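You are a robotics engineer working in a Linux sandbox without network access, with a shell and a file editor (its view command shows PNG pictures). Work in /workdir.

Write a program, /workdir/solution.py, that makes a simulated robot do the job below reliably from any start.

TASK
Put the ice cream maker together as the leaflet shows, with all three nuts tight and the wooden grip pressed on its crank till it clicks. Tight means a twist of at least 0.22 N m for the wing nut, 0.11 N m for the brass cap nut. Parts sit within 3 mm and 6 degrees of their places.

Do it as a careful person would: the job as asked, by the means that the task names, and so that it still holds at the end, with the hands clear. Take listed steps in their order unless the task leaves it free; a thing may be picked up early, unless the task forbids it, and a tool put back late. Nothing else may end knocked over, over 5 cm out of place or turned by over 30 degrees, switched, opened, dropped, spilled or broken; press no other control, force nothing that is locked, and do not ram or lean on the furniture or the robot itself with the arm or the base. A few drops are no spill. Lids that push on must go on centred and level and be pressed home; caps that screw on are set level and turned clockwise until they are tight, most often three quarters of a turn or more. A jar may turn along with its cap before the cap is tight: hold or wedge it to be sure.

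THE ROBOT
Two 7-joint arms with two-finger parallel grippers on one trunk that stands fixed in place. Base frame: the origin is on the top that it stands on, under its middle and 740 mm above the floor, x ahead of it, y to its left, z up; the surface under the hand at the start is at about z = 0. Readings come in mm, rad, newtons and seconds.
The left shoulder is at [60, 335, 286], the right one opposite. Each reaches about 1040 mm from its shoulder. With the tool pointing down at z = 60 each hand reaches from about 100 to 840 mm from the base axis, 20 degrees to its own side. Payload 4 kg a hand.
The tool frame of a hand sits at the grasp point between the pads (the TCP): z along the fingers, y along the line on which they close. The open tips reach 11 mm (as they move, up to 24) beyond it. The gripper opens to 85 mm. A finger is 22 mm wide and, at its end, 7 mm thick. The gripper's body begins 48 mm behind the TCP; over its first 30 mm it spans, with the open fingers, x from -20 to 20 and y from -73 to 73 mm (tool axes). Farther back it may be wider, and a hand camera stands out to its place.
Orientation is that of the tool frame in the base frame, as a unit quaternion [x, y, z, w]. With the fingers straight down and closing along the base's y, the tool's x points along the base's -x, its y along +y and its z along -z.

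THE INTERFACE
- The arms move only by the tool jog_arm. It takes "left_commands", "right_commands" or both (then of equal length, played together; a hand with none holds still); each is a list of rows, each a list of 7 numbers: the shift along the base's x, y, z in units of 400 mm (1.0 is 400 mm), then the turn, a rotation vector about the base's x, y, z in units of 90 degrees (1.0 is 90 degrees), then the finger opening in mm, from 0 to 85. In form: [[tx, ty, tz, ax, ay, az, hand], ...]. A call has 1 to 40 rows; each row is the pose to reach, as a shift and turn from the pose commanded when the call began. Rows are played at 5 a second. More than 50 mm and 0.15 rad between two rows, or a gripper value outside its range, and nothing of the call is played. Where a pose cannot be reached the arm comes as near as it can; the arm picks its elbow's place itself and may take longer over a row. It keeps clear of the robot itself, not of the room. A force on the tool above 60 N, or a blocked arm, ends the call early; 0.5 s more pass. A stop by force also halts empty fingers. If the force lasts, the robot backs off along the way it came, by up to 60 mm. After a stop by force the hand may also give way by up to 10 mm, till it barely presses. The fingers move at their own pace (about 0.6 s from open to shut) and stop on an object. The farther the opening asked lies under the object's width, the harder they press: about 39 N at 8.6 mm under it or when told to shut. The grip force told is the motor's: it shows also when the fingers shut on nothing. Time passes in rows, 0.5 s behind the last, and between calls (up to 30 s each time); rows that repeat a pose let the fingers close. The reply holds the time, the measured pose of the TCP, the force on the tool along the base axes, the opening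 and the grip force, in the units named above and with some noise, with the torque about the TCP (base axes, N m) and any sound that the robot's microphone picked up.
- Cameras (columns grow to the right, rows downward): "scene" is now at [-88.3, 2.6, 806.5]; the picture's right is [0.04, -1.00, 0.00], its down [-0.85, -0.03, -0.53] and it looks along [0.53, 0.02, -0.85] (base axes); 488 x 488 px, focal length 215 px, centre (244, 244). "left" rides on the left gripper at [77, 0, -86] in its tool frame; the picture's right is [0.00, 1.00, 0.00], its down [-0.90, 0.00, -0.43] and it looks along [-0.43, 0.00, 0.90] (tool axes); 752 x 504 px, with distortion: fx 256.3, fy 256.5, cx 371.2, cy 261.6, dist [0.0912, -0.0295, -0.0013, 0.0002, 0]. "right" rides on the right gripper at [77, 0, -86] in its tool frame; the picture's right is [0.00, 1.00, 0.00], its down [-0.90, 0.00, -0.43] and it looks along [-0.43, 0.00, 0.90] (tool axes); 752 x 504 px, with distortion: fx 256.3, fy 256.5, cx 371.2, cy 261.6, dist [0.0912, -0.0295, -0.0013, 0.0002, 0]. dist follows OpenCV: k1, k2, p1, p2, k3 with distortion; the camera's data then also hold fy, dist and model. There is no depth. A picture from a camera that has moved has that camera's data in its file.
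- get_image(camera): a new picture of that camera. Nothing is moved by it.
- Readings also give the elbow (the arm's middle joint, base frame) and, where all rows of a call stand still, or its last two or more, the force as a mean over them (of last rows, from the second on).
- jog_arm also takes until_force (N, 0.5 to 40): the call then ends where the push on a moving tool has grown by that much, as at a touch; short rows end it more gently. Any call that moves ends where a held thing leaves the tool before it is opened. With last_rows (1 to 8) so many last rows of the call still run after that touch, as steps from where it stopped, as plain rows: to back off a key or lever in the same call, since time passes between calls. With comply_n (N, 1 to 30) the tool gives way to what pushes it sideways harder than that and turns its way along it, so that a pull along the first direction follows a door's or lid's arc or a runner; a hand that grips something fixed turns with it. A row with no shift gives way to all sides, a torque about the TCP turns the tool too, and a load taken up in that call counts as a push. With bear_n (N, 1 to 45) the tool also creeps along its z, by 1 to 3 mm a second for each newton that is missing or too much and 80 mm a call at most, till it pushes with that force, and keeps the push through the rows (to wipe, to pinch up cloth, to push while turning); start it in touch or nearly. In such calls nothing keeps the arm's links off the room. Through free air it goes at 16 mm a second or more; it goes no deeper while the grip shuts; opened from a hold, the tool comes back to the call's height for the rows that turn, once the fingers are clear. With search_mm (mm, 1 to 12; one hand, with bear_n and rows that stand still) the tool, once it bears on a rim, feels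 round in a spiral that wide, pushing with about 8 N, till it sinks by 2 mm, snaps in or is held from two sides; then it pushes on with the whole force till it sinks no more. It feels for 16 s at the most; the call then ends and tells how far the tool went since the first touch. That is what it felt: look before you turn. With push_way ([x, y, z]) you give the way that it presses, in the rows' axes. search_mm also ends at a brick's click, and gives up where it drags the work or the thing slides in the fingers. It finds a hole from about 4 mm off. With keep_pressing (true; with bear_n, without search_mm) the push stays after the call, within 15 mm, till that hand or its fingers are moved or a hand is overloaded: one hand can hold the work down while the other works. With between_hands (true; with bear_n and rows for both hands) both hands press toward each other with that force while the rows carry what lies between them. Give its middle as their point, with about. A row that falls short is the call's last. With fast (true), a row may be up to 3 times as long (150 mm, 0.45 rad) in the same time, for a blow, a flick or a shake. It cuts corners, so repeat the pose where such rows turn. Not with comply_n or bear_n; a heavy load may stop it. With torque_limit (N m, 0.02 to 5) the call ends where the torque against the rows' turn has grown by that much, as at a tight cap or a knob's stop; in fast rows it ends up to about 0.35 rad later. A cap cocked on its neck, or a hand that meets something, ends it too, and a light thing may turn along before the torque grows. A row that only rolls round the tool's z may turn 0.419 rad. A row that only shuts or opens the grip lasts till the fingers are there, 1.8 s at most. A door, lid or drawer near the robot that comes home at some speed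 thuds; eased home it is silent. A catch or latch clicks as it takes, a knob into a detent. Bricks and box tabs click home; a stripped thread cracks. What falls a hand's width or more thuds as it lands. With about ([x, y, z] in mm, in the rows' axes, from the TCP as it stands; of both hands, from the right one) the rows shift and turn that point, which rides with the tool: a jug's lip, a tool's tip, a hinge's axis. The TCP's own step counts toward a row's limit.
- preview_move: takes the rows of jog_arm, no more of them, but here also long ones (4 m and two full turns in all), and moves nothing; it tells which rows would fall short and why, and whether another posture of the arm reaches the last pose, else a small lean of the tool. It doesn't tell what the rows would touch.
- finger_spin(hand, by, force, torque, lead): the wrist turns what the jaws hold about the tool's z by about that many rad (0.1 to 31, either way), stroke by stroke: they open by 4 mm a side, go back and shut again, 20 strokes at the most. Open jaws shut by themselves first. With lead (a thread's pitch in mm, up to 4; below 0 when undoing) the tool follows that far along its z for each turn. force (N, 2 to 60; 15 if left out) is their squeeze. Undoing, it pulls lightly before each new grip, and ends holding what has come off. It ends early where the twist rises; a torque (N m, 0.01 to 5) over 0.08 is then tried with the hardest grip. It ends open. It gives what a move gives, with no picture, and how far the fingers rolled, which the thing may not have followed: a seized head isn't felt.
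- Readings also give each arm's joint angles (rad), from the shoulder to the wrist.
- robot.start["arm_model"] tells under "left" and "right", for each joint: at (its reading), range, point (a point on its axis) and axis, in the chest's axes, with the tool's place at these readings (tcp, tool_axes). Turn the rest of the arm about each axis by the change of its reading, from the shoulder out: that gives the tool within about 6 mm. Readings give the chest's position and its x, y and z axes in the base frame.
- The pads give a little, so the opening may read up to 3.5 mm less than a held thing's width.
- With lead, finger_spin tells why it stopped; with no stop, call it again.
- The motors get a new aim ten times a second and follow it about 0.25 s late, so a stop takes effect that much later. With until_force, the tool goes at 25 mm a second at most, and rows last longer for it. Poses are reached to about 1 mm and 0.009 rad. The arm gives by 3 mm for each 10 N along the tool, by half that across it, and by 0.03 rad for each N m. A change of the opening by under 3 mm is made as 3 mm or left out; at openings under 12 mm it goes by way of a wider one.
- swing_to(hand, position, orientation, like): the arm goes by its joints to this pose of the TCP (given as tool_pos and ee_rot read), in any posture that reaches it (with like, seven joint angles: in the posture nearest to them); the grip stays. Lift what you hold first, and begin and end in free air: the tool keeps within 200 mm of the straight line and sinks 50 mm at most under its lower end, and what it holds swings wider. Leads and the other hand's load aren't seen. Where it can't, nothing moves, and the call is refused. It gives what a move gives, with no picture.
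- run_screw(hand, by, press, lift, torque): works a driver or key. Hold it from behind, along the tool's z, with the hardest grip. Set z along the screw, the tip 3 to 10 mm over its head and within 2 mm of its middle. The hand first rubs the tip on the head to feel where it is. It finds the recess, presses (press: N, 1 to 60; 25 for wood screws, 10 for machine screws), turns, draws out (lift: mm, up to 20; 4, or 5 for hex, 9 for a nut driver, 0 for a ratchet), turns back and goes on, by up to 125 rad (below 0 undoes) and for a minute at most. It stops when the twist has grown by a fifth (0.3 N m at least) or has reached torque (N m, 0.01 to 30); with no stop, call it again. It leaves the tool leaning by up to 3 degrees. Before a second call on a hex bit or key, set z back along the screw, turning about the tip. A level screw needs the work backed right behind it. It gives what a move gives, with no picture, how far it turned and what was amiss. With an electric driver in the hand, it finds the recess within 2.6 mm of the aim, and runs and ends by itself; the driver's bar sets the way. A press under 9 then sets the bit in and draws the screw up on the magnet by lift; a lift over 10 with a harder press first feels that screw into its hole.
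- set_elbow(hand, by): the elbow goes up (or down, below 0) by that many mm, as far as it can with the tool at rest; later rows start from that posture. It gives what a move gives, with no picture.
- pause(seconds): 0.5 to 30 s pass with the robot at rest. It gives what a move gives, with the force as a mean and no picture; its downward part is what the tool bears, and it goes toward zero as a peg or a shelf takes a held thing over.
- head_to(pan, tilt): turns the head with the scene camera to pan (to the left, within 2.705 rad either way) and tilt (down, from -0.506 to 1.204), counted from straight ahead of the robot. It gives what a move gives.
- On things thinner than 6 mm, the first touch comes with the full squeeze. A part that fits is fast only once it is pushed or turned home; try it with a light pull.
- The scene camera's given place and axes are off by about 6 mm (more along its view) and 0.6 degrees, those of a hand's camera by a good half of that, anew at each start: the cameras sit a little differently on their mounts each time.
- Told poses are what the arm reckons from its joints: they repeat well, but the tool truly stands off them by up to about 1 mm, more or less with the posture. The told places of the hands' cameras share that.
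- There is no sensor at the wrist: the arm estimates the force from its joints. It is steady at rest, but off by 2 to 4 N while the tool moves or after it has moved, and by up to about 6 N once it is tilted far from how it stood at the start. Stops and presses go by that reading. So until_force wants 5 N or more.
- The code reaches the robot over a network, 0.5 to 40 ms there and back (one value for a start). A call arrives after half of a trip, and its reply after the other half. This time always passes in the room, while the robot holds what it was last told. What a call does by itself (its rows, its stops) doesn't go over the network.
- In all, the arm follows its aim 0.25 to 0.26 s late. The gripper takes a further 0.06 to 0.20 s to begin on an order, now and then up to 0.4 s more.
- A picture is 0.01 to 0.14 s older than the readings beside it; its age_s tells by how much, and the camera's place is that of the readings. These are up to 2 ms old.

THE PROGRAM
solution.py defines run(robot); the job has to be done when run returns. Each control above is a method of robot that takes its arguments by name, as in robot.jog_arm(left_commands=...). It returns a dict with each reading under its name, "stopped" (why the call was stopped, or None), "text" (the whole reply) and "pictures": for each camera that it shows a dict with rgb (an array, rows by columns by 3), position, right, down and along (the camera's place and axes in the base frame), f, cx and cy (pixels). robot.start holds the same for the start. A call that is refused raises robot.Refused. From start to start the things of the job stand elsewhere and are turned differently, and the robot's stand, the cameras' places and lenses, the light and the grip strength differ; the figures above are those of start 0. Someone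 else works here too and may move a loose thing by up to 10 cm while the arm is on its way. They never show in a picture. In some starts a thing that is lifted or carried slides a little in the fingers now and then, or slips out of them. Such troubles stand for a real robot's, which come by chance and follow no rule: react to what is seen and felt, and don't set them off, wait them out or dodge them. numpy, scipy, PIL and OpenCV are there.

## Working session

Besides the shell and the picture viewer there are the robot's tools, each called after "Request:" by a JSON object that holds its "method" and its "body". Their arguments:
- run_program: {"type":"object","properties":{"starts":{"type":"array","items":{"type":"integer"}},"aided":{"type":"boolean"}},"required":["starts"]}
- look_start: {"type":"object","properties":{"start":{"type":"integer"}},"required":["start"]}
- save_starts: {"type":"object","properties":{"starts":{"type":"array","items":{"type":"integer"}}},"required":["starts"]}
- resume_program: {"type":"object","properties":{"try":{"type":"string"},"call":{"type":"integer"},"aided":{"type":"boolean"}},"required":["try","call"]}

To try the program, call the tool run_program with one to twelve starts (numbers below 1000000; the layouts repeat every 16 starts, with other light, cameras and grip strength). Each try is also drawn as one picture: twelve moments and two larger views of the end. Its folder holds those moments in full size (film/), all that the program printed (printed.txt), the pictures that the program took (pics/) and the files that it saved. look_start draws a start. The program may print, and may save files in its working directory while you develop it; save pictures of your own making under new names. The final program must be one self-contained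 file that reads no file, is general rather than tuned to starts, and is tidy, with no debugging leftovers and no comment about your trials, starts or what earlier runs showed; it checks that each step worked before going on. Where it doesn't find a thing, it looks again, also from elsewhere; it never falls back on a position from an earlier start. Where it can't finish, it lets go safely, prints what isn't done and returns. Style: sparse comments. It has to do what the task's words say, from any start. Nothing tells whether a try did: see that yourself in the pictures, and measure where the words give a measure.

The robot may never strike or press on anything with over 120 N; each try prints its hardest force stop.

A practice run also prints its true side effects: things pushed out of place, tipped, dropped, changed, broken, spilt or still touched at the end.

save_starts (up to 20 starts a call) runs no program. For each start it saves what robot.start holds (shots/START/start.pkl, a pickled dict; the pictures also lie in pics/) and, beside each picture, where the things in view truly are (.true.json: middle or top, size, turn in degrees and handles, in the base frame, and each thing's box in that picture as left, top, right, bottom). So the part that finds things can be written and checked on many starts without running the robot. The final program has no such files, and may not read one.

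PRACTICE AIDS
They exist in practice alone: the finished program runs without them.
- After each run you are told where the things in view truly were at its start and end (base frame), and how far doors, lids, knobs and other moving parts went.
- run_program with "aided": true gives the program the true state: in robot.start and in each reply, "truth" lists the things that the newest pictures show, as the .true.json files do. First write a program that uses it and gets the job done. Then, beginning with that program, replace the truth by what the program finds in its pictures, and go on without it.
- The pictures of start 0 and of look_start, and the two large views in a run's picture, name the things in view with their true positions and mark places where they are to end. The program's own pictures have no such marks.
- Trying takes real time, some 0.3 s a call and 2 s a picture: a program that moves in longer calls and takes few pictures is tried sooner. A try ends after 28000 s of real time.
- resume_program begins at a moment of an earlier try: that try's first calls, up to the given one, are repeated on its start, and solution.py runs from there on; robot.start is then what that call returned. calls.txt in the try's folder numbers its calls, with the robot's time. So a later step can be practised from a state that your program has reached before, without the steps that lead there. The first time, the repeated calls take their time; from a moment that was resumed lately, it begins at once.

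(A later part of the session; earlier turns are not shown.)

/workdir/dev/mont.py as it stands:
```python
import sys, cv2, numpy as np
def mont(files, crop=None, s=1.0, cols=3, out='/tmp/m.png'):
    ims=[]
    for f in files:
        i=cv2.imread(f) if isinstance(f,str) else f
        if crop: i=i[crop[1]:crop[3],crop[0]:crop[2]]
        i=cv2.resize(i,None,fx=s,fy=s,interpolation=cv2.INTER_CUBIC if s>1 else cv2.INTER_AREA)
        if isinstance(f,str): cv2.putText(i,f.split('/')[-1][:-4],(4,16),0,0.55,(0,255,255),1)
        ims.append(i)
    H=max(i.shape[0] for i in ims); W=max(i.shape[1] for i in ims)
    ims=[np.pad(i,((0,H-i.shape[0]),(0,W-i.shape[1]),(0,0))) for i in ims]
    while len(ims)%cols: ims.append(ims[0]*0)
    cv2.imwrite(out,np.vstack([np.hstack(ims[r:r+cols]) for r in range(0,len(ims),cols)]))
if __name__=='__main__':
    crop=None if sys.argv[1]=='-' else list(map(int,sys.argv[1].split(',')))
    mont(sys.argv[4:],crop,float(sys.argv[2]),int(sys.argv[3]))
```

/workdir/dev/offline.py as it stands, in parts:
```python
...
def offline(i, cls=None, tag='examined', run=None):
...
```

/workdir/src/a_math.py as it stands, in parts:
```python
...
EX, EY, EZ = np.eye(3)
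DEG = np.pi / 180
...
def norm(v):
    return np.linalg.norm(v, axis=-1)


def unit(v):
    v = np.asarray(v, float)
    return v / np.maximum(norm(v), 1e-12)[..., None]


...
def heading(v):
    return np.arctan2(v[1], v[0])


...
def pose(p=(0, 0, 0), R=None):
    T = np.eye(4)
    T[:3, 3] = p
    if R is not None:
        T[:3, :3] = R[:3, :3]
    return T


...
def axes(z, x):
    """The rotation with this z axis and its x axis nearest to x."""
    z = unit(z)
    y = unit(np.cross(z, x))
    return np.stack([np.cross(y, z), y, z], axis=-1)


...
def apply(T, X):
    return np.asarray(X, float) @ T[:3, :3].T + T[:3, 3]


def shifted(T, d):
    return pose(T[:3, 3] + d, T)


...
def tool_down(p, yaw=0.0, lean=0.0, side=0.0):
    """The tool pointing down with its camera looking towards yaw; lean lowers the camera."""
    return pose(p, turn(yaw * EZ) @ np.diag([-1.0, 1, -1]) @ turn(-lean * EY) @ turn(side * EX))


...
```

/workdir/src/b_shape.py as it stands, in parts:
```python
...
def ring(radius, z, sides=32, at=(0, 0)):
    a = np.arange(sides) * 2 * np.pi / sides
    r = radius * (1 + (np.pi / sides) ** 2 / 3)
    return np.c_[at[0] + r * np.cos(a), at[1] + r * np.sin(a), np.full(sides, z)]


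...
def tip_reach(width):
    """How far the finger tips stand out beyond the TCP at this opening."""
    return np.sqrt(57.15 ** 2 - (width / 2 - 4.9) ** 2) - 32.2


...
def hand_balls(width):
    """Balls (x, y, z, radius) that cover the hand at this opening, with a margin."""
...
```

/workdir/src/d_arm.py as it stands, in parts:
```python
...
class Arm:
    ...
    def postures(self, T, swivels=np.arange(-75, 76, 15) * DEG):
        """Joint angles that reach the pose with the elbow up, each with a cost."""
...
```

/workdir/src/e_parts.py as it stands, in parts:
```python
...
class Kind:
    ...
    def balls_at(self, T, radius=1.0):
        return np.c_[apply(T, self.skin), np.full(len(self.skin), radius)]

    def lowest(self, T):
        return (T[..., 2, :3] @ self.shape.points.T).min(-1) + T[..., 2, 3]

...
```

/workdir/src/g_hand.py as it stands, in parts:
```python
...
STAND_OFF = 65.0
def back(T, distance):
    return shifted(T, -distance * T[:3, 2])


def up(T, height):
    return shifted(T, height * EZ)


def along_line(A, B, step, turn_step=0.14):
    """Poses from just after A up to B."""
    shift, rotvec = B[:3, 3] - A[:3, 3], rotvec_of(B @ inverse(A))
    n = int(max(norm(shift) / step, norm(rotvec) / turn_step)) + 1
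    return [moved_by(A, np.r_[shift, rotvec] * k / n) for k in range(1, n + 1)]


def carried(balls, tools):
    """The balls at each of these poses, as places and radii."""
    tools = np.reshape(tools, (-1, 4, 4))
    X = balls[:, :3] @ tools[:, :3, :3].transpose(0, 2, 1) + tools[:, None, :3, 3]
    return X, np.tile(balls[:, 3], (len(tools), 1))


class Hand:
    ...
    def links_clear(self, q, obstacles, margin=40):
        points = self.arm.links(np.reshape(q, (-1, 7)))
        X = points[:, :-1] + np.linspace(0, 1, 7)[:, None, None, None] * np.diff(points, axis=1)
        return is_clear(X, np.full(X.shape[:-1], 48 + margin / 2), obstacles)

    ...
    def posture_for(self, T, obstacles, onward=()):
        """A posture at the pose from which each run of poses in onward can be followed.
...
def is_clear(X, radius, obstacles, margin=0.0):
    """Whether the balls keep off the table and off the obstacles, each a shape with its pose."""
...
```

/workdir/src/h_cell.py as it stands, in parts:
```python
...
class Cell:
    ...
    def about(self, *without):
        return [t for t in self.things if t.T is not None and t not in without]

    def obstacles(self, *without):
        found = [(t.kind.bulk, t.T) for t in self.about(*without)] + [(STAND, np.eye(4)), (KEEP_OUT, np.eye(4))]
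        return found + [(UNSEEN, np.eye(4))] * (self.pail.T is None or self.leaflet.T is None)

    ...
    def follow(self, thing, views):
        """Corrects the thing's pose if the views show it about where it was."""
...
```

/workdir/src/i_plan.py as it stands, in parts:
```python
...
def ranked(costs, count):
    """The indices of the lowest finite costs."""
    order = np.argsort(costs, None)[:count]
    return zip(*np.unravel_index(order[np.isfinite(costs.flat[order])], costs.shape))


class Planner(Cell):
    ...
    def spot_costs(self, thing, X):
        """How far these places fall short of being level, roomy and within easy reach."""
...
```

View /workdir/runs/061_start214/film.png

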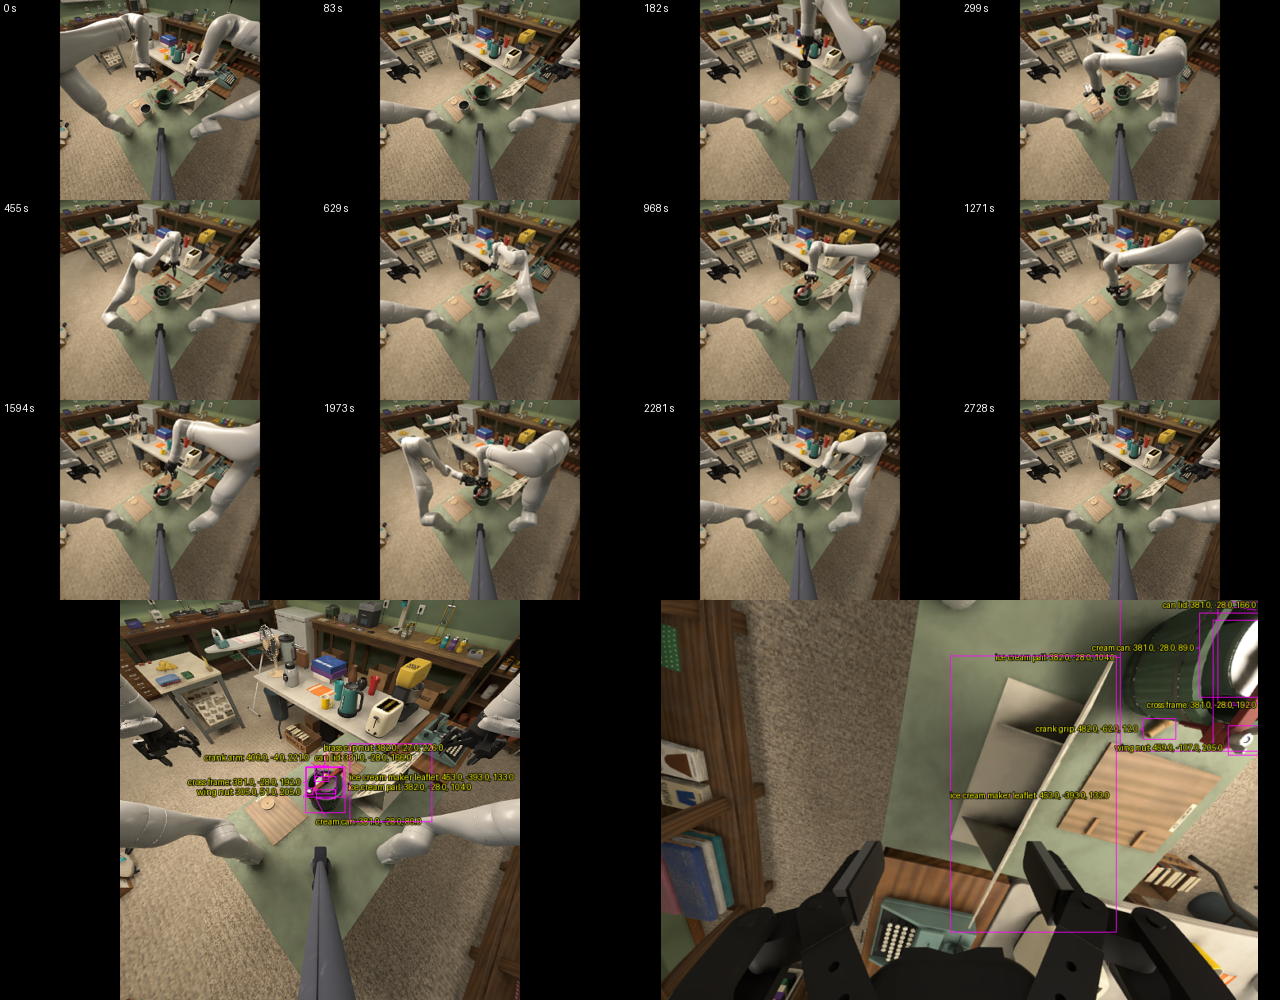

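```bash
cd /workdir && cat dev/lib.py; cat dev/tdrop.py; cat > /tmp/t1.py <<'E'
exec(open('/workdir/dev/offline.py').read())
c = offline(214, Job, 's8', '/workdir/runs/061_start214')
print(c.table.round(2)); 
for t in c.about(): print(t.kind.name, t.T[:3,3].round(), round(heading(t.T[:3,0])/DEG))
g = c.grip
z = unit(np.array([-0.298,0.95,0.088])); g.T = pose([488.3,-85.7,10], axes(z, EZ))
kind=g.kind; obstacles=c.obstacles(g)
print('clear now', is_clear(*carried(kind.balls_at(up(g.T,1),-1), np.eye(4)), obstacles))
shifts = np.concatenate([ring(length, 0, 16) for length in (40, 70, 110, 170)])
costs = c.spot_costs(g, g.middle + shifts) + norm(shifts) / 50
for k, in ranked(costs, 64):
    s=shifts[k]; print(s.round(), costs[k].round(1), is_clear(*carried(kind.balls_at(up(g.T, 1), -1), along_line(np.eye(4), pose(s), 8)), obstacles))
E
python3 /tmp/t1.py
```

```text
import glob, pickle, json, sys, os, time
for _f in sorted(glob.glob('/workdir/src/*.py')):
    exec(compile(open(_f).read(), _f, 'exec'))
sys.path.insert(0, '/workdir/dev')
from mont import mont
np.set_printoptions(precision=2, suppress=True, linewidth=200)

def draw(view, items, crop=None, s=3, others=(), half=None, raw=False):
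    if crop is None and half:
        c = view.project(apply(items[0][1], (items[0][0].points.max(0)+items[0][0].points.min(0))/2)); crop = [int(c[0]-half), int(c[1]-half), int(c[0]+half), int(c[1]+half)]
    if crop is None: crop = [0, 0, *view.size]
    M = np.array([[s, 0, -s*crop[0]+(s-1)/2], [0, s, -s*crop[1]+(s-1)/2]], float)
    im = cv2.warpAffine(view.rgb[..., ::-1], M, (int(s*(crop[2]-crop[0])), int(s*(crop[3]-crop[1]))), flags=cv2.INTER_CUBIC)
    if raw: return im
    for k, (shape, T) in enumerate(items):
        X, uv, n = view.contour(shape, T, others, step=max(1.0, 5/s))
        for u in uv @ M[:, :2].T + M[:, 2]:
            cv2.circle(im, tuple((u*16).astype(int).tolist()), 14, [(255,255,0),(255,0,255),(0,255,255),(0,0,255)][k%4], -1, cv2.LINE_AA, 4)
    return im

_m = {}
def loadv(run, name, hand=None):
    z = pickle.load(open(f'/workdir/runs/{run}/{name}.pkl', 'rb')); p = z['pic']; r = z['read']
    cam = told_camera(p)
    h = hand or min(HANDS, key=lambda h: norm(cam[:3, 3] - r[h + '_tool_pos']))
    if (run, h) not in _m:
        vs = []
        for f in sorted(glob.glob(f'/workdir/runs/{run}/pics/*_{h}.png'))[:5]:
            q = json.load(open(f[:-3] + 'json')); q['rgb'] = cv2.imread(f)[..., ::-1].copy(); vs.append(View(q, np.eye(4)))
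        _m[run, h] = finger_mount(vs)
    tool = cam @ inverse(pose([76.8, 0, -86.5 if h == 'left' else -86.95], axes([-0.4305, 0, 0.9025], EY)))
    return View(p, tool @ _m[run, h], tool, r[h + '_width'])
def free(T0): return near(T0, 30, 1)
def flat(T): return np.r_[T[:2, 2] / 0.002]
def each_solid(shape, T, views, its=(4, 3, 2, 1.5, 1.5)):
    """Fit shift and scale per solid to check dimensions."""
    for i, so in enumerate(shape.solids):
        c = (so.max(0) + so.min(0)) / 2; x = np.r_[0, 0, 0, 0, 0, 0.]; half = (so.max(0) - so.min(0)) / 2
        rest = [(Shape([s for j, s in enumerate(shape.solids) if j != i]), T)] if len(shape.solids) > 1 else []
        for reach in its:
            sh = Shape([c + x[:3] + (so - c) * (1 + x[3:] / half)]); seen = []
            for v in views:
                X, uv, n = v.contour(sh, T, rest, step=1.5)
                if len(X) < 3: continue
                s = np.arange(-reach, reach + .01, .125); e = v.edge(uv[:, None] + s[:, None] * n[:, None], n[:, None]); k = e.argmax(1)
                ok = (k > 0) & (k < len(s) - 1) & (e.max(1) > 0.015)
                seen.append((v, ((apply(inverse(T), X) - c - x[:3]) / (1 + x[3:] / half))[ok], (uv + s[k][:, None] * n)[ok], n[ok]))
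            x = least_squares(lambda x: np.concatenate([np.sum((v.project(apply(T, c + x[:3] + X * (1 + x[3:] / half))) - uv) * n, 1) for v, X, uv, n in seen] + [x * .1]), x, loss='cauchy', f_scale=.5).x
            x[3:] = np.maximum(x[3:], -0.8 * half)
        print(i, 'lo', c + x[:3] - half - x[3:], 'hi', c + x[:3] + half + x[3:], ' was', c - half, c + half)

def circle(T, views, r, z, at=(0, 0), others=(), its=(5, 3, 2, 1.5), tag='', fixz=False):
    x = np.array([at[0], at[1], z, r], float); a = np.arange(90) * 4 * DEG; u = np.c_[np.cos(a), np.sin(a), 0 * a]
    for reach in its:
        seen = []
        for v in views:
            X = apply(T, x[:3] + x[3] * u); uv = v.project(X); n = unit(np.roll(uv, 1, 0) - np.roll(uv, -1, 0))[:, ::-1] * [1, -1]
            s = np.arange(-reach, reach + .01, .125); e = v.edge(uv[:, None] + s[:, None] * n[:, None], n[:, None]); k = e.argmax(1)
            ok = (k > 0) & (k < len(s) - 1) & (e.max(1) > 0.012) & v.shows(X, others)
            seen.append((v, u[ok], (uv + s[k][:, None] * n)[ok], n[ok]))
        o = least_squares(lambda x: np.concatenate([np.sum((v.project(apply(T, x[:3] + x[3] * u)) - uv) * n, 1) for v, u, uv, n in seen] + [[(x[2] - z) * (100 if fixz else .1)]]), x, loss='cauchy', f_scale=.5); x = o.x
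    print(tag, 'circle xy', x[:2], 'z %.1f r %.2f' % (x[2], x[3]), 'n', len(o.fun), 'med %.2f' % np.median(np.abs(o.fun)))

def survey(i):
    """views (hand views..., scene last), truth dict of layout"""
    f = glob.glob(f'/workdir/runs/01[12]_start{i}/survey.pkl')[0]; z = pickle.load(open(f, 'rb')); st = z['start']
    views = []
    for h in HANDS:
        tool = pose(st[h + '_tool_pos'], Rotation.from_quat(st[h + '_ee_rot']).as_matrix())
        told = inverse(tool) @ told_camera(st['pictures'][h])
        pics = [st['pictures'][h]] + [p for s, p, r in z['pics'] if s == h]
        m = finger_mount([View(p, np.eye(4)) for p in pics])
        for p in pics:
            T = told_camera(p) @ inverse(told); views.append(View(p, T @ m, T, 85.0))
    p = z['scene']['pictures']['scene']; views.append(View(p, told_camera(p)))
    return views, truth_of(i)
def truth_of(i):
    out = {}
    for f in glob.glob(f'/workdir/shots/*/pics/*.true.json'):
        if int(f.split('/')[3]) % 16 == i % 16:
            for t in json.load(open(f))['things']:
                L = out.setdefault(t['name'], [])
                if not any(norm(np.array(t['centre']) - u['centre']) < 6 for u in L): L.append(t)
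    return out
_S = {}
def sv(i):
    if not _S: _S.update(pickle.load(open('/tmp/surveys.pkl', 'rb')))
    return [View(p, c, t) for p, c, t in _S[i][0]], _S[i][1]
def ortho(v, T, z, hx, hy, s=2):
    X = apply(T, grid(np.arange(-hx, hx, 1 / s), np.arange(-hy, hy, 1 / s), [z])); uv = v.project(X).astype(np.float32).reshape(int(2 * hx * s), -1, 2)
    im = cv2.remap(v.rgb[..., ::-1].copy(), uv, None, cv2.INTER_CUBIC)
    for x in range(-hx, hx, 20):
        for y in range(-hy, hy, 20): cv2.circle(im, (int((y + hy) * s), int((x + hx) * s)), 3 if x * y == 0 else 1, (255, 0, 0), -1)
    return im
exec(open('/workdir/dev/offline.py').read())
def lean_of(G): return between(G[:3, 2], -EZ) / DEG
for i in map(int, sys.argv[1:]):
    c = offline(i, Job); out = []; rng=np.random.default_rng(i+int(os.environ.get('SEED',0)))
    for t, T in zip(c.things, pickle.load(open('/workdir/dev/settled%d.pkl' % (i > 23), 'rb'))[i]): t.T = T
    if c.pail.T[1, 1] < 0: c.pail.T = c.pail.T @ upright(0, np.pi)
    for t in (c.can, c.dasher, c.lid, c.frame, *c.wing_nuts, c.crank, c.cap, c.grip):
        k=t.kind; rests={'can':[leaning(90)],'dasher':dasher_kind.rests[0],'lid':[EZ],'frame':[EZ,leaning(90),leaning(174,0)],'crank':sum(k.rests,[]),'cap nut':k.rests[0][1:]}.get(k.name,k.rests[0])
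        home=t.middle; r=rng.integers(len(rests))
        for _ in range(300):
            p=np.r_[home[:2]+rng.normal(0,50,2),0]; T=shifted(k.resting(rests[r],rng.uniform(0,7),0),p); T=up(T,c.floors(apply(T,k.skin)).max())
            if is_clear(*carried(k.balls_at(np.eye(4),-0.5),T),c.obstacles(t)) and depth_within(c.table,p)>k.radius and len(set(c.floors(apply(T,k.skin))))==1: break
        t.T=T; t0 = time.time(); txt = ''
        try:
            for n in range(8):
                p = c.plan(t, 3 + n / 2)
                if p is None:
                    q = c.push_plan(t)
                    if q is None: raise Trouble('')
                    txt += 'P'; t.T = shifted(t.T, (q[3] - q[2])[:3, 3] * 0.9); t.T=up(t.T,c.floors(t.middle[None])[0]-k.lowest(t.T)); continue
                if p.goals is None: txt += 'F'; break
                G = p.goals[0]; R = sum(k.rests, []); e = k.nearest([EZ] if G[2, 2] > .8 else [x for x in R if abs(x[2]) < .1] or R, G[2, :3]); a = between(e, G[2, :3])
                t.T = turned(G, unit(np.cross(G[:3, :3] @ e, EZ) + 1e-9) * a, apply(G, k.shape.middle)); t.T = up(t.T, k.lowest(G) - k.lowest(t.T)); txt += ('S' if t.T[2, 2] > .9 else 'L') + ('%.0f' % (a / DEG) if a > .05 else '')
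            else: txt+=' FAIL'
        except Trouble as e: txt += ' FAIL'
        out.append('%s%.0f %s%s' % (k.name[:3], between(rests[r],EZ)/DEG, txt, ' %.0fs' % (time.time() - t0) if time.time() - t0 > 20 else ''))
        t.T = c.seats(t)[0]; t.built_in = True
    print(i % 16, '|'.join(out), flush=True)
[[  -0.71   -0.71 -254.56]
 [   0.71   -0.71 -883.88]
 [  -0.71    0.71 -311.13]
 [   0.71    0.71 -565.69]]
pail [380. -28.   0.] -45
leaflet [ 453. -392.   -0.] 134
can [381. -28.  16.] -121
lid [383. -27. 153.] 74
frame [380. -28. 181.] -45
board [292. 257.  -1.] 133
board [ 661. -131.   -0.] 135
crank [380. -28. 204.] 45
dasher [382. -27.  19.] -46
cap nut [381. -26. 216.] -144
grip [613. 121.  11.] 8
wing nut [ 458. -109.  193.] -57
wing nut [301.  50. 193.] -59
clear now True
[172.   0.   0.] 4.6 False
[159. -66.   0.] 4.9 False
[122. 122.   0.] 5.9 True
[ 122. -122.    0.] 6.7 False
[103. -43.   0.] 7.3 False
[ 66. 159.   0.] 7.8 True
[ 79. -79.   0.] 8.9 False
[79. 79.  0.] 9.1 True
[  -0. -172.    0.] 10.2 False
[  0. 172.   0.] 11.7 False
[ 43. 103.   0.] 12.2 True
[50. 50.  0.] 13.0 True
```

```bash
cd /workdir && cat src/d_arm.py; grep -n "def hand_balls" -A14 src/*.py; grep -n "^WRIST" -B22 -A6 src/*.py | head -70; cat >> /tmp/t1.py <<'E'
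thing=g; fingers=hand_balls(0)
for shift in (np.array([122.,122,0]), np.array([43.,103,0])):
  for lean, yaw, height in itertools.product((0, 20, -20, 40, -40,55,-55), (2, 6, 0, 4, 1, 3, 5, 7), (2, 10.5)):
    T = tool_down(thing.middle, heading(shift) + yaw * np.pi / 4, lean * DEG)
    T = shifted(T, -tip_reach(0) * T[:3, 2] * [1, 1, 0])
    T = up(T, max(kind.lowest(thing.T), 0) + height - np.min(apply(T, fingers[:, :3])[:, 2] - fingers[:, 3]))
    starts = (shifted(T, -unit(shift) * far) for far in np.arange(0, kind.radius + 30, 4))
    start = next((U for U in starts if is_clear(*carried(fingers, U), [(kind.bulk, thing.T)], 4)), T)
    end, behind = shifted(start, shift + 5 * unit(shift)), back(start, STAND_OFF)
    way = [*along_line(start, behind, 15), *along_line(start, end, 10)]
    if start is T: continue
    if not is_clear(*carried(fingers + [0, 0, 0, 1], [start, *way]), obstacles): continue
    print(shift, lean, yaw, height, [(h.side, len(h.arm.postures(start)[0]), h.posture_for(start, obstacles, ([behind], [end, back(end, STAND_OFF)])) is not None) for h in c.hands])
E
python3 /tmp/t1.py | tail -n +31
```

```text
# ---------------------------------------------------------------- arms

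def spin(axis, angles):
    return turn(np.multiply.outer(angles, axis))


def zyz(R):
    return (np.arctan2(R[:, 1, 2], R[:, 0, 2]), np.arccos(np.clip(R[:, 2, 2], -1, 1)),
            np.arctan2(R[:, 2, 1], -R[:, 2, 0]))


class Arm:
    """Kinematics of one arm, for choosing postures."""

    def __init__(self, model, chest):
        self.at = np.array(model["at"])
        self.point = np.array(model["point"]) + chest
        self.axis = unit(model["axis"])
        self.low, self.high = np.array(model["range"]).T
        self.tool = pose(np.array(model["tcp"]) + chest, np.array(model["tool_axes"]).T)
        tools, joints, ways = self.forward(np.zeros((1, 7)))
        self.rest = tools[0, :3, :3]
        self.sign = np.sign(ways[0].sum(1))
        self.shoulder = np.r_[joints[0, 0, :2], joints[0, 1, 2]]
        self.upper, self.fore, self.hand = np.diff(np.r_[joints[0, [1, 3, 5], 2], tools[0, 2, 3]])

    def forward(self, q):
        """Tool poses, joint places and joint axes for rows of joint angles."""
        R, t = np.tile(np.eye(3), (len(q), 1, 1)), np.zeros((len(q), 3))
        joints, ways = [], []
        for i in range(7):
            joints.append(R @ self.point[i] + t)
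            ways.append(R @ self.axis[i])
            R = R @ spin(self.axis[i], q[:, i] - self.at[i])
            t = joints[-1] - R @ self.point[i]
        T = np.tile(np.eye(4), (len(q), 1, 1))
        T[:, :3, :3], T[:, :3, 3] = R @ self.tool[:3, :3], R @ self.tool[:3, 3] + t
        return T, np.stack(joints, 1), np.stack(ways, 1)

    def tool_at(self, q):
        return self.forward(q[None])[0][0]

    def room(self, q):
        return np.minimum(q - self.low, self.high - q)

    def cost(self, q):
        """How near rows of joint angles are to limits and to stretched joints."""
        return (8 * np.sum(np.maximum(0.45 - self.room(q), 0) ** 2, 1) + 0.06 * np.sum(q[:, [0, 2, 4]] ** 2, 1)
                + 6 * np.maximum(0.7 - q[:, 3], 0) ** 2 + 4 * np.maximum(0.35 - np.abs(q[:, 5]), 0))

    def postures(self, T, swivels=np.arange(-75, 76, 15) * DEG):
        """Joint angles that reach the pose with the elbow up, each with a cost."""
        swivel, shoulder_flip, wrist_flip = grid(swivels, [0, 1], [0, 1]).T
        wrist = np.tile(T[:3, 3] - self.hand * T[:3, 2] - self.shoulder, (len(swivel), 1))
        if not 215 < norm(wrist[0]) < self.upper + self.fore + 5:
            return np.zeros((0, 7)), np.zeros(0)
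        for _ in range(3):
            d = np.minimum(norm(wrist), self.upper + self.fore - 0.5)[:, None]
            n = unit(wrist)
            up = unit(EZ - n * n[:, 2:])
            ahead = (d * d + self.upper ** 2 - self.fore ** 2) / (2 * d)
            out = np.cos(swivel)[:, None] * up + np.sin(swivel)[:, None] * np.cross(n, up)
            elbow = ahead * n + np.sqrt(np.maximum(self.upper ** 2 - ahead ** 2, 1)) * out
            e1, e2 = unit(elbow), unit(d * n - elbow)
            R = axes(e1, e2)
            bend = np.arccos(np.clip(np.sum(e1 * e2, 1), -1, 1))
            rest = (R @ spin(EY, bend)).transpose(0, 2, 1) @ T[:3, :3] @ self.rest.T
            q = np.stack([*zyz(R), bend, *zyz(rest)], 1)
            for first, flip in ((0, shoulder_flip), (4, wrist_flip)):
                q[:, [first, first + 2]] += np.pi * flip[:, None]
                q[:, first + 1] *= 1 - 2 * flip
            q = wrap(q * self.sign)
            error = self.forward(q)[0][:, :3, 3] - T[:3, 3]
            wrist = wrist - error
        good = (norm(error) < 4) & (self.room(q).min(1) > 0.04) & (q[:, 3] > 0.25)
        cost = self.cost(q) + 0.8 * swivel ** 2 + 0.3 * wrist_flip
        order = np.flatnonzero(good)[np.argsort(cost[good])]
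        return q[order], cost[order]

    def strain(self, places, pointing):
        """A quick estimate of the postures' cost for many places and directions of the tool."""
        wrist = places - self.hand * pointing - self.shoulder
        d = norm(wrist)[..., None]
        ahead = (d * d + self.upper ** 2 - self.fore ** 2) / (2 * d)
        n = wrist / d
        elbow = ahead * n + np.sqrt(np.maximum(self.upper ** 2 - ahead ** 2, 1)) * unit(EZ - n * n[..., 2:])
        bend = np.arccos(np.clip(np.sum(unit(wrist - elbow) * pointing, -1), -1, 1))
        d = d[..., 0]
        cost = ((d - 520) / 210) ** 4 + 12 * np.maximum(bend - 1.6, 0) ** 2 + 4 * np.maximum(0.35 - bend, 0)
        return np.where((d > 235) & (d < self.upper + self.fore - 6) & (bend < 2.45), cost, np.inf)

    def towards(self, q, T, stiff=300.0):
        """Moves the joints from q as near to the pose as they get; stiff weighs the angles."""
        far, angle = gap(T, self.tool_at(q))
        weight = np.repeat([1, stiff], 3)
        for k in [*range(int(far / 30 + angle / 0.2) + 1, 0, -1), 1, 1, 1]:
            tools, joints, ways = self.forward(q[None])
            miss = np.r_[T[:3, 3] - tools[0, :3, 3], rotvec_of(T @ inverse(tools[0]))] * weight
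            J = np.c_[np.cross(ways[0], tools[0, :3, 3] - joints[0]), ways[0]].T * weight[:, None]
            free = np.clip(self.room(q) / 0.3, 0.15, 1)
            step = free * (J.T @ np.linalg.solve(J * free @ J.T + 100 * np.eye(6), miss / k))
            q = np.clip(q + step / max(1, np.abs(step).max() / 0.3), self.low + 0.05, self.high - 0.05)
            q[3] = max(q[3], 0.25)
        return q

    def follow(self, q, T):
        """The posture that a straight move from q to the pose ends in, or None."""
        q = self.towards(q, T)
        far, angle = gap(T, self.tool_at(q))
        return q if far < 1 and angle < 0.01 else None

    def links(self, q):
        """The middle of the upper arm, the elbow, the wrist and the flange, for rows of angles."""
        tools, joints, _ = self.forward(q)
        return np.concatenate([joints[:, [2, 3, 5]], (tools[:, :3, 3] - 190 * tools[:, :3, 2])[:, None]], 1)
src/b_shape.py:130:def hand_balls(width):
src/b_shape.py-131-    """Balls (x, y, z, radius) that cover the hand at this opening, with a margin."""
src/b_shape.py-132-    solids = gripper_shape(width).solids
src/b_shape.py-133-    groups = ((solids[0:8:4], 5, 0.8), (solids[1:8:4], 7, 2.5), (solids[2:4] + solids[6:] + WRIST, 16, 7))
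src/b_shape.py-134-    balls = []
src/b_shape.py-135-    for group, spacing, radius in groups:
src/b_shape.py-136-        X = np.concatenate([surface(group, spacing), *group])
src/b_shape.py-137-        balls.append(np.c_[X, np.full(len(X), radius)])
src/b_shape.py-138-    return np.concatenate(balls)
src/b_shape.py-103-
src/b_shape.py-104-def rod(a, b, radius):
src/b_shape.py-105-    along = pose(a, axes(b - a, [0.3, 0.5, 0.8]))
src/b_shape.py-106-    return apply(along, lathe((radius, -radius), (radius, norm(b - a) + radius), sides=8))
src/b_shape.py-107-
src/b_shape.py-108-
src/b_shape.py-109-def tip_reach(width):
src/b_shape.py-110-    """How far the finger tips stand out beyond the TCP at this opening."""
src/b_shape.py-111-    return np.sqrt(57.15 ** 2 - (width / 2 - 4.9) ** 2) - 32.2
src/b_shape.py-112-
src/b_shape.py-113-
src/b_shape.py-114-@functools.cache
src/b_shape.py-115-def gripper_shape(width):
src/b_shape.py-116-    y, z = width / 2, tip_reach(width)
src/b_shape.py-117-    half = [box(-11, 11, y, y + 7.5, z - 38, z),
src/b_shape.py-118-            box(-8, 8, y + 6, y + 14, z - 46, z - 14),
src/b_shape.py-119-            np.r_[box(-19, 19, y, y + 13, z - 52, z - 39), box(-19, 19, 6, 20, -84, -74)],
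src/b_shape.py-120-            np.r_[box(-14, 14, y + 10, y + 32, z - 58, z - 43), box(-14, 14, 20, 30 + y, -92, -80)]]
src/b_shape.py-121-    return Shape(half + [s * [1, -1, 1] for s in half]
src/b_shape.py-122-                 + [box(-11, 11, -16, 16, -90, -48), box(-30, 30, -40, 40, -100, -58)])
src/b_shape.py-123-
src/b_shape.py-124-
src/b_shape.py:125:WRIST = [box(60, 100, -15, 15, -124, -81), box(30, 70, -10, 10, -125, -100), box(-57, -30, -17, 17, -128, -90),
src/b_shape.py-126-         box(0, 85, -45, 45, -170, -140), lathe((38, -75), (45, -170), sides=12)]
src/b_shape.py-127-
src/b_shape.py-128-
src/b_shape.py-129-@functools.cache
src/b_shape.py-130-def hand_balls(width):
src/b_shape.py-131-    """Balls (x, y, z, radius) that cover the hand at this opening, with a margin."""
[122. 122.   0.] 55 2 10.5 [('left', 0, False), ('right', 30, False)]
[122. 122.   0.] 55 3 10.5 [('left', 0, False), ('right', 0, False)]
[ 43. 103.   0.] 40 2 2 [('left', 0, False), ('right', 29, False)]
[ 43. 103.   0.] 40 2 10.5 [('left', 0, False), ('right', 29, False)]
[ 43. 103.   0.] 55 2 10.5 [('left', 0, False), ('right', 14, False)]
[ 43. 103.   0.] 55 3 10.5 [('left', 0, False), ('right', 0, False)]
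[ 43. 103.   0.] -55 6 2 [('left', 0, False), ('right', 23, False)]
[ 43. 103.   0.] -55 6 10.5 [('left', 0, False), ('right', 23, False)]
```

```bash
cd /workdir && cat >> /tmp/t1.py <<'E'
print('----')
shift=np.array([43.,103,0]); h=c.hands[1]
for lean,yaw,height in ((40,2,2),(55,2,10.5),(-55,6,2)):
    T = tool_down(thing.middle, heading(shift) + yaw * np.pi / 4, lean * DEG)
    T = shifted(T, -tip_reach(0) * T[:3, 2] * [1, 1, 0])
    T = up(T, max(kind.lowest(thing.T), 0) + height - np.min(apply(T, fingers[:, :3])[:, 2] - fingers[:, 3]))
    starts = (shifted(T, -unit(shift) * far) for far in np.arange(0, kind.radius + 30, 4))
    start = next((U for U in starts if is_clear(*carried(fingers, U), [(kind.bulk, thing.T)], 4)), T)
    end, behind = shifted(start, shift + 5 * unit(shift)), back(start, STAND_OFF)
    qs,cs=h.arm.postures(start); print(lean, start[:3,3], start[:3,2])
    for q,cc in list(zip(qs,cs))[:6]:
        print(q, round(cc,2), [h.arm.follow(q,U) is not None for U in (behind,end,back(end,65))], h.links_clear(q,obstacles), [h.links_clear(q,[o]) for o in obstacles])
E
python3 /tmp/t1.py | sed -n '/----/,$p'
```

```text
----
40 [ 478.78 -109.34   28.83] [-0.59  0.25 -0.77]
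[ 0.23  1.12  0.    1.15 -0.39  1.47 -0.47] 0.01 [True, True, True] True [True, True, True, True, True, True, True, True, True, True, True, True, True, True]
[ 0.1   1.15 -0.29  1.14 -0.16  1.43 -0.62] 0.06 [True, True, True] True [True, True, True, True, True, True, True, True, True, True, True, True, True, True]
[ 0.37  1.13  0.29  1.16 -0.6   1.55 -0.32] 0.09 [True, True, True] True [True, True, True, True, True, True, True, True, True, True, True, True, True, True]
[-0.01  1.2  -0.56  1.13  0.07  1.42 -0.79] 0.24 [True, True, True] True [True, True, True, True, True, True, True, True, True, True, True, True, True, True]
[ 0.49  1.17  0.57  1.17 -0.8   1.66 -0.2 ] 0.33 [True, True, False] True [True, True, True, True, True, True, True, True, True, True, True, True, True, True]
[-0.1   1.29 -0.83  1.13  0.3   1.45 -0.94] 0.54 [True, True, True] True [True, True, True, True, True, True, True, True, True, True, True, True, True, True]
55 [499.76 -70.41  52.96] [-0.76  0.32 -0.57]
[ 0.16  1.38 -0.27  0.66 -0.32  1.87 -0.69] 0.69 [False, False, False] False [True, False, True, True, True, True, True, True, True, True, True, True, True, True]
[ 0.1   1.42 -0.53  0.66 -0.11  1.85 -0.78] 0.78 [False, False, False] False [True, False, True, True, True, True, True, True, True, True, True, True, True, True]
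[ 0.23  1.37  0.    0.67 -0.54  1.91 -0.59] 0.84 [False, False, False] False [True, False, True, True, True, True, True, True, True, True, True, True, True, True]
[ 0.04  1.47 -0.79  0.65  0.11  1.85 -0.88] 1.07 [False, False, False] False [True, False, True, True, True, True, True, True, True, True, True, True, True, True]
[ 0.31  1.37  0.27  0.68 -0.75  1.97 -0.51] 1.25 [False, False, False] False [True, False, True, True, True, True, True, True, True, True, True, True, True, True]
[ 0.23  1.37  0.    0.67  2.6  -1.91  2.55] 1.53 [False, False, False] False [True, False, True, True, True, True, True, True, True, True, True, True, True, True]
-55 [ 481.27 -114.71   26.  ] [-0.76  0.32 -0.57]
[ 0.08  1.35 -0.27  0.85 -0.27  1.76  2.55] 0.29 [False, False, False] False [True, False, True, True, True, True, True, True, True, True, True, True, True, True]
[ 0.    1.4  -0.53  0.84 -0.06  1.74  2.43] 0.41 [False, False, False] False [True, False, True, True, True, True, True, True, True, True, True, True, True, True]
[ 0.18  1.33  0.    0.85 -0.47  1.8   2.67] 0.41 [False, False, False] True [True, True, True, True, True, True, True, True, True, True, True, True, True, True]
[-0.07  1.46 -0.78  0.83  0.16  1.74  2.31] 0.72 [False, False, False] False [True, False, True, True, True, True, True, True, True, True, True, True, True, True]
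[ 0.27  1.34  0.27  0.86 -0.67  1.87  2.78] 0.96 [False, False, False] True [True, True, True, True, True, True, True, True, True, True, True, True, True, True]
[ 0.18  1.33  0.    0.85  2.67 -1.8  -0.47] 1.12 [False, False, False] True [True, True, True, True, True, True, True, True, True, True, True, True, True, True]
```

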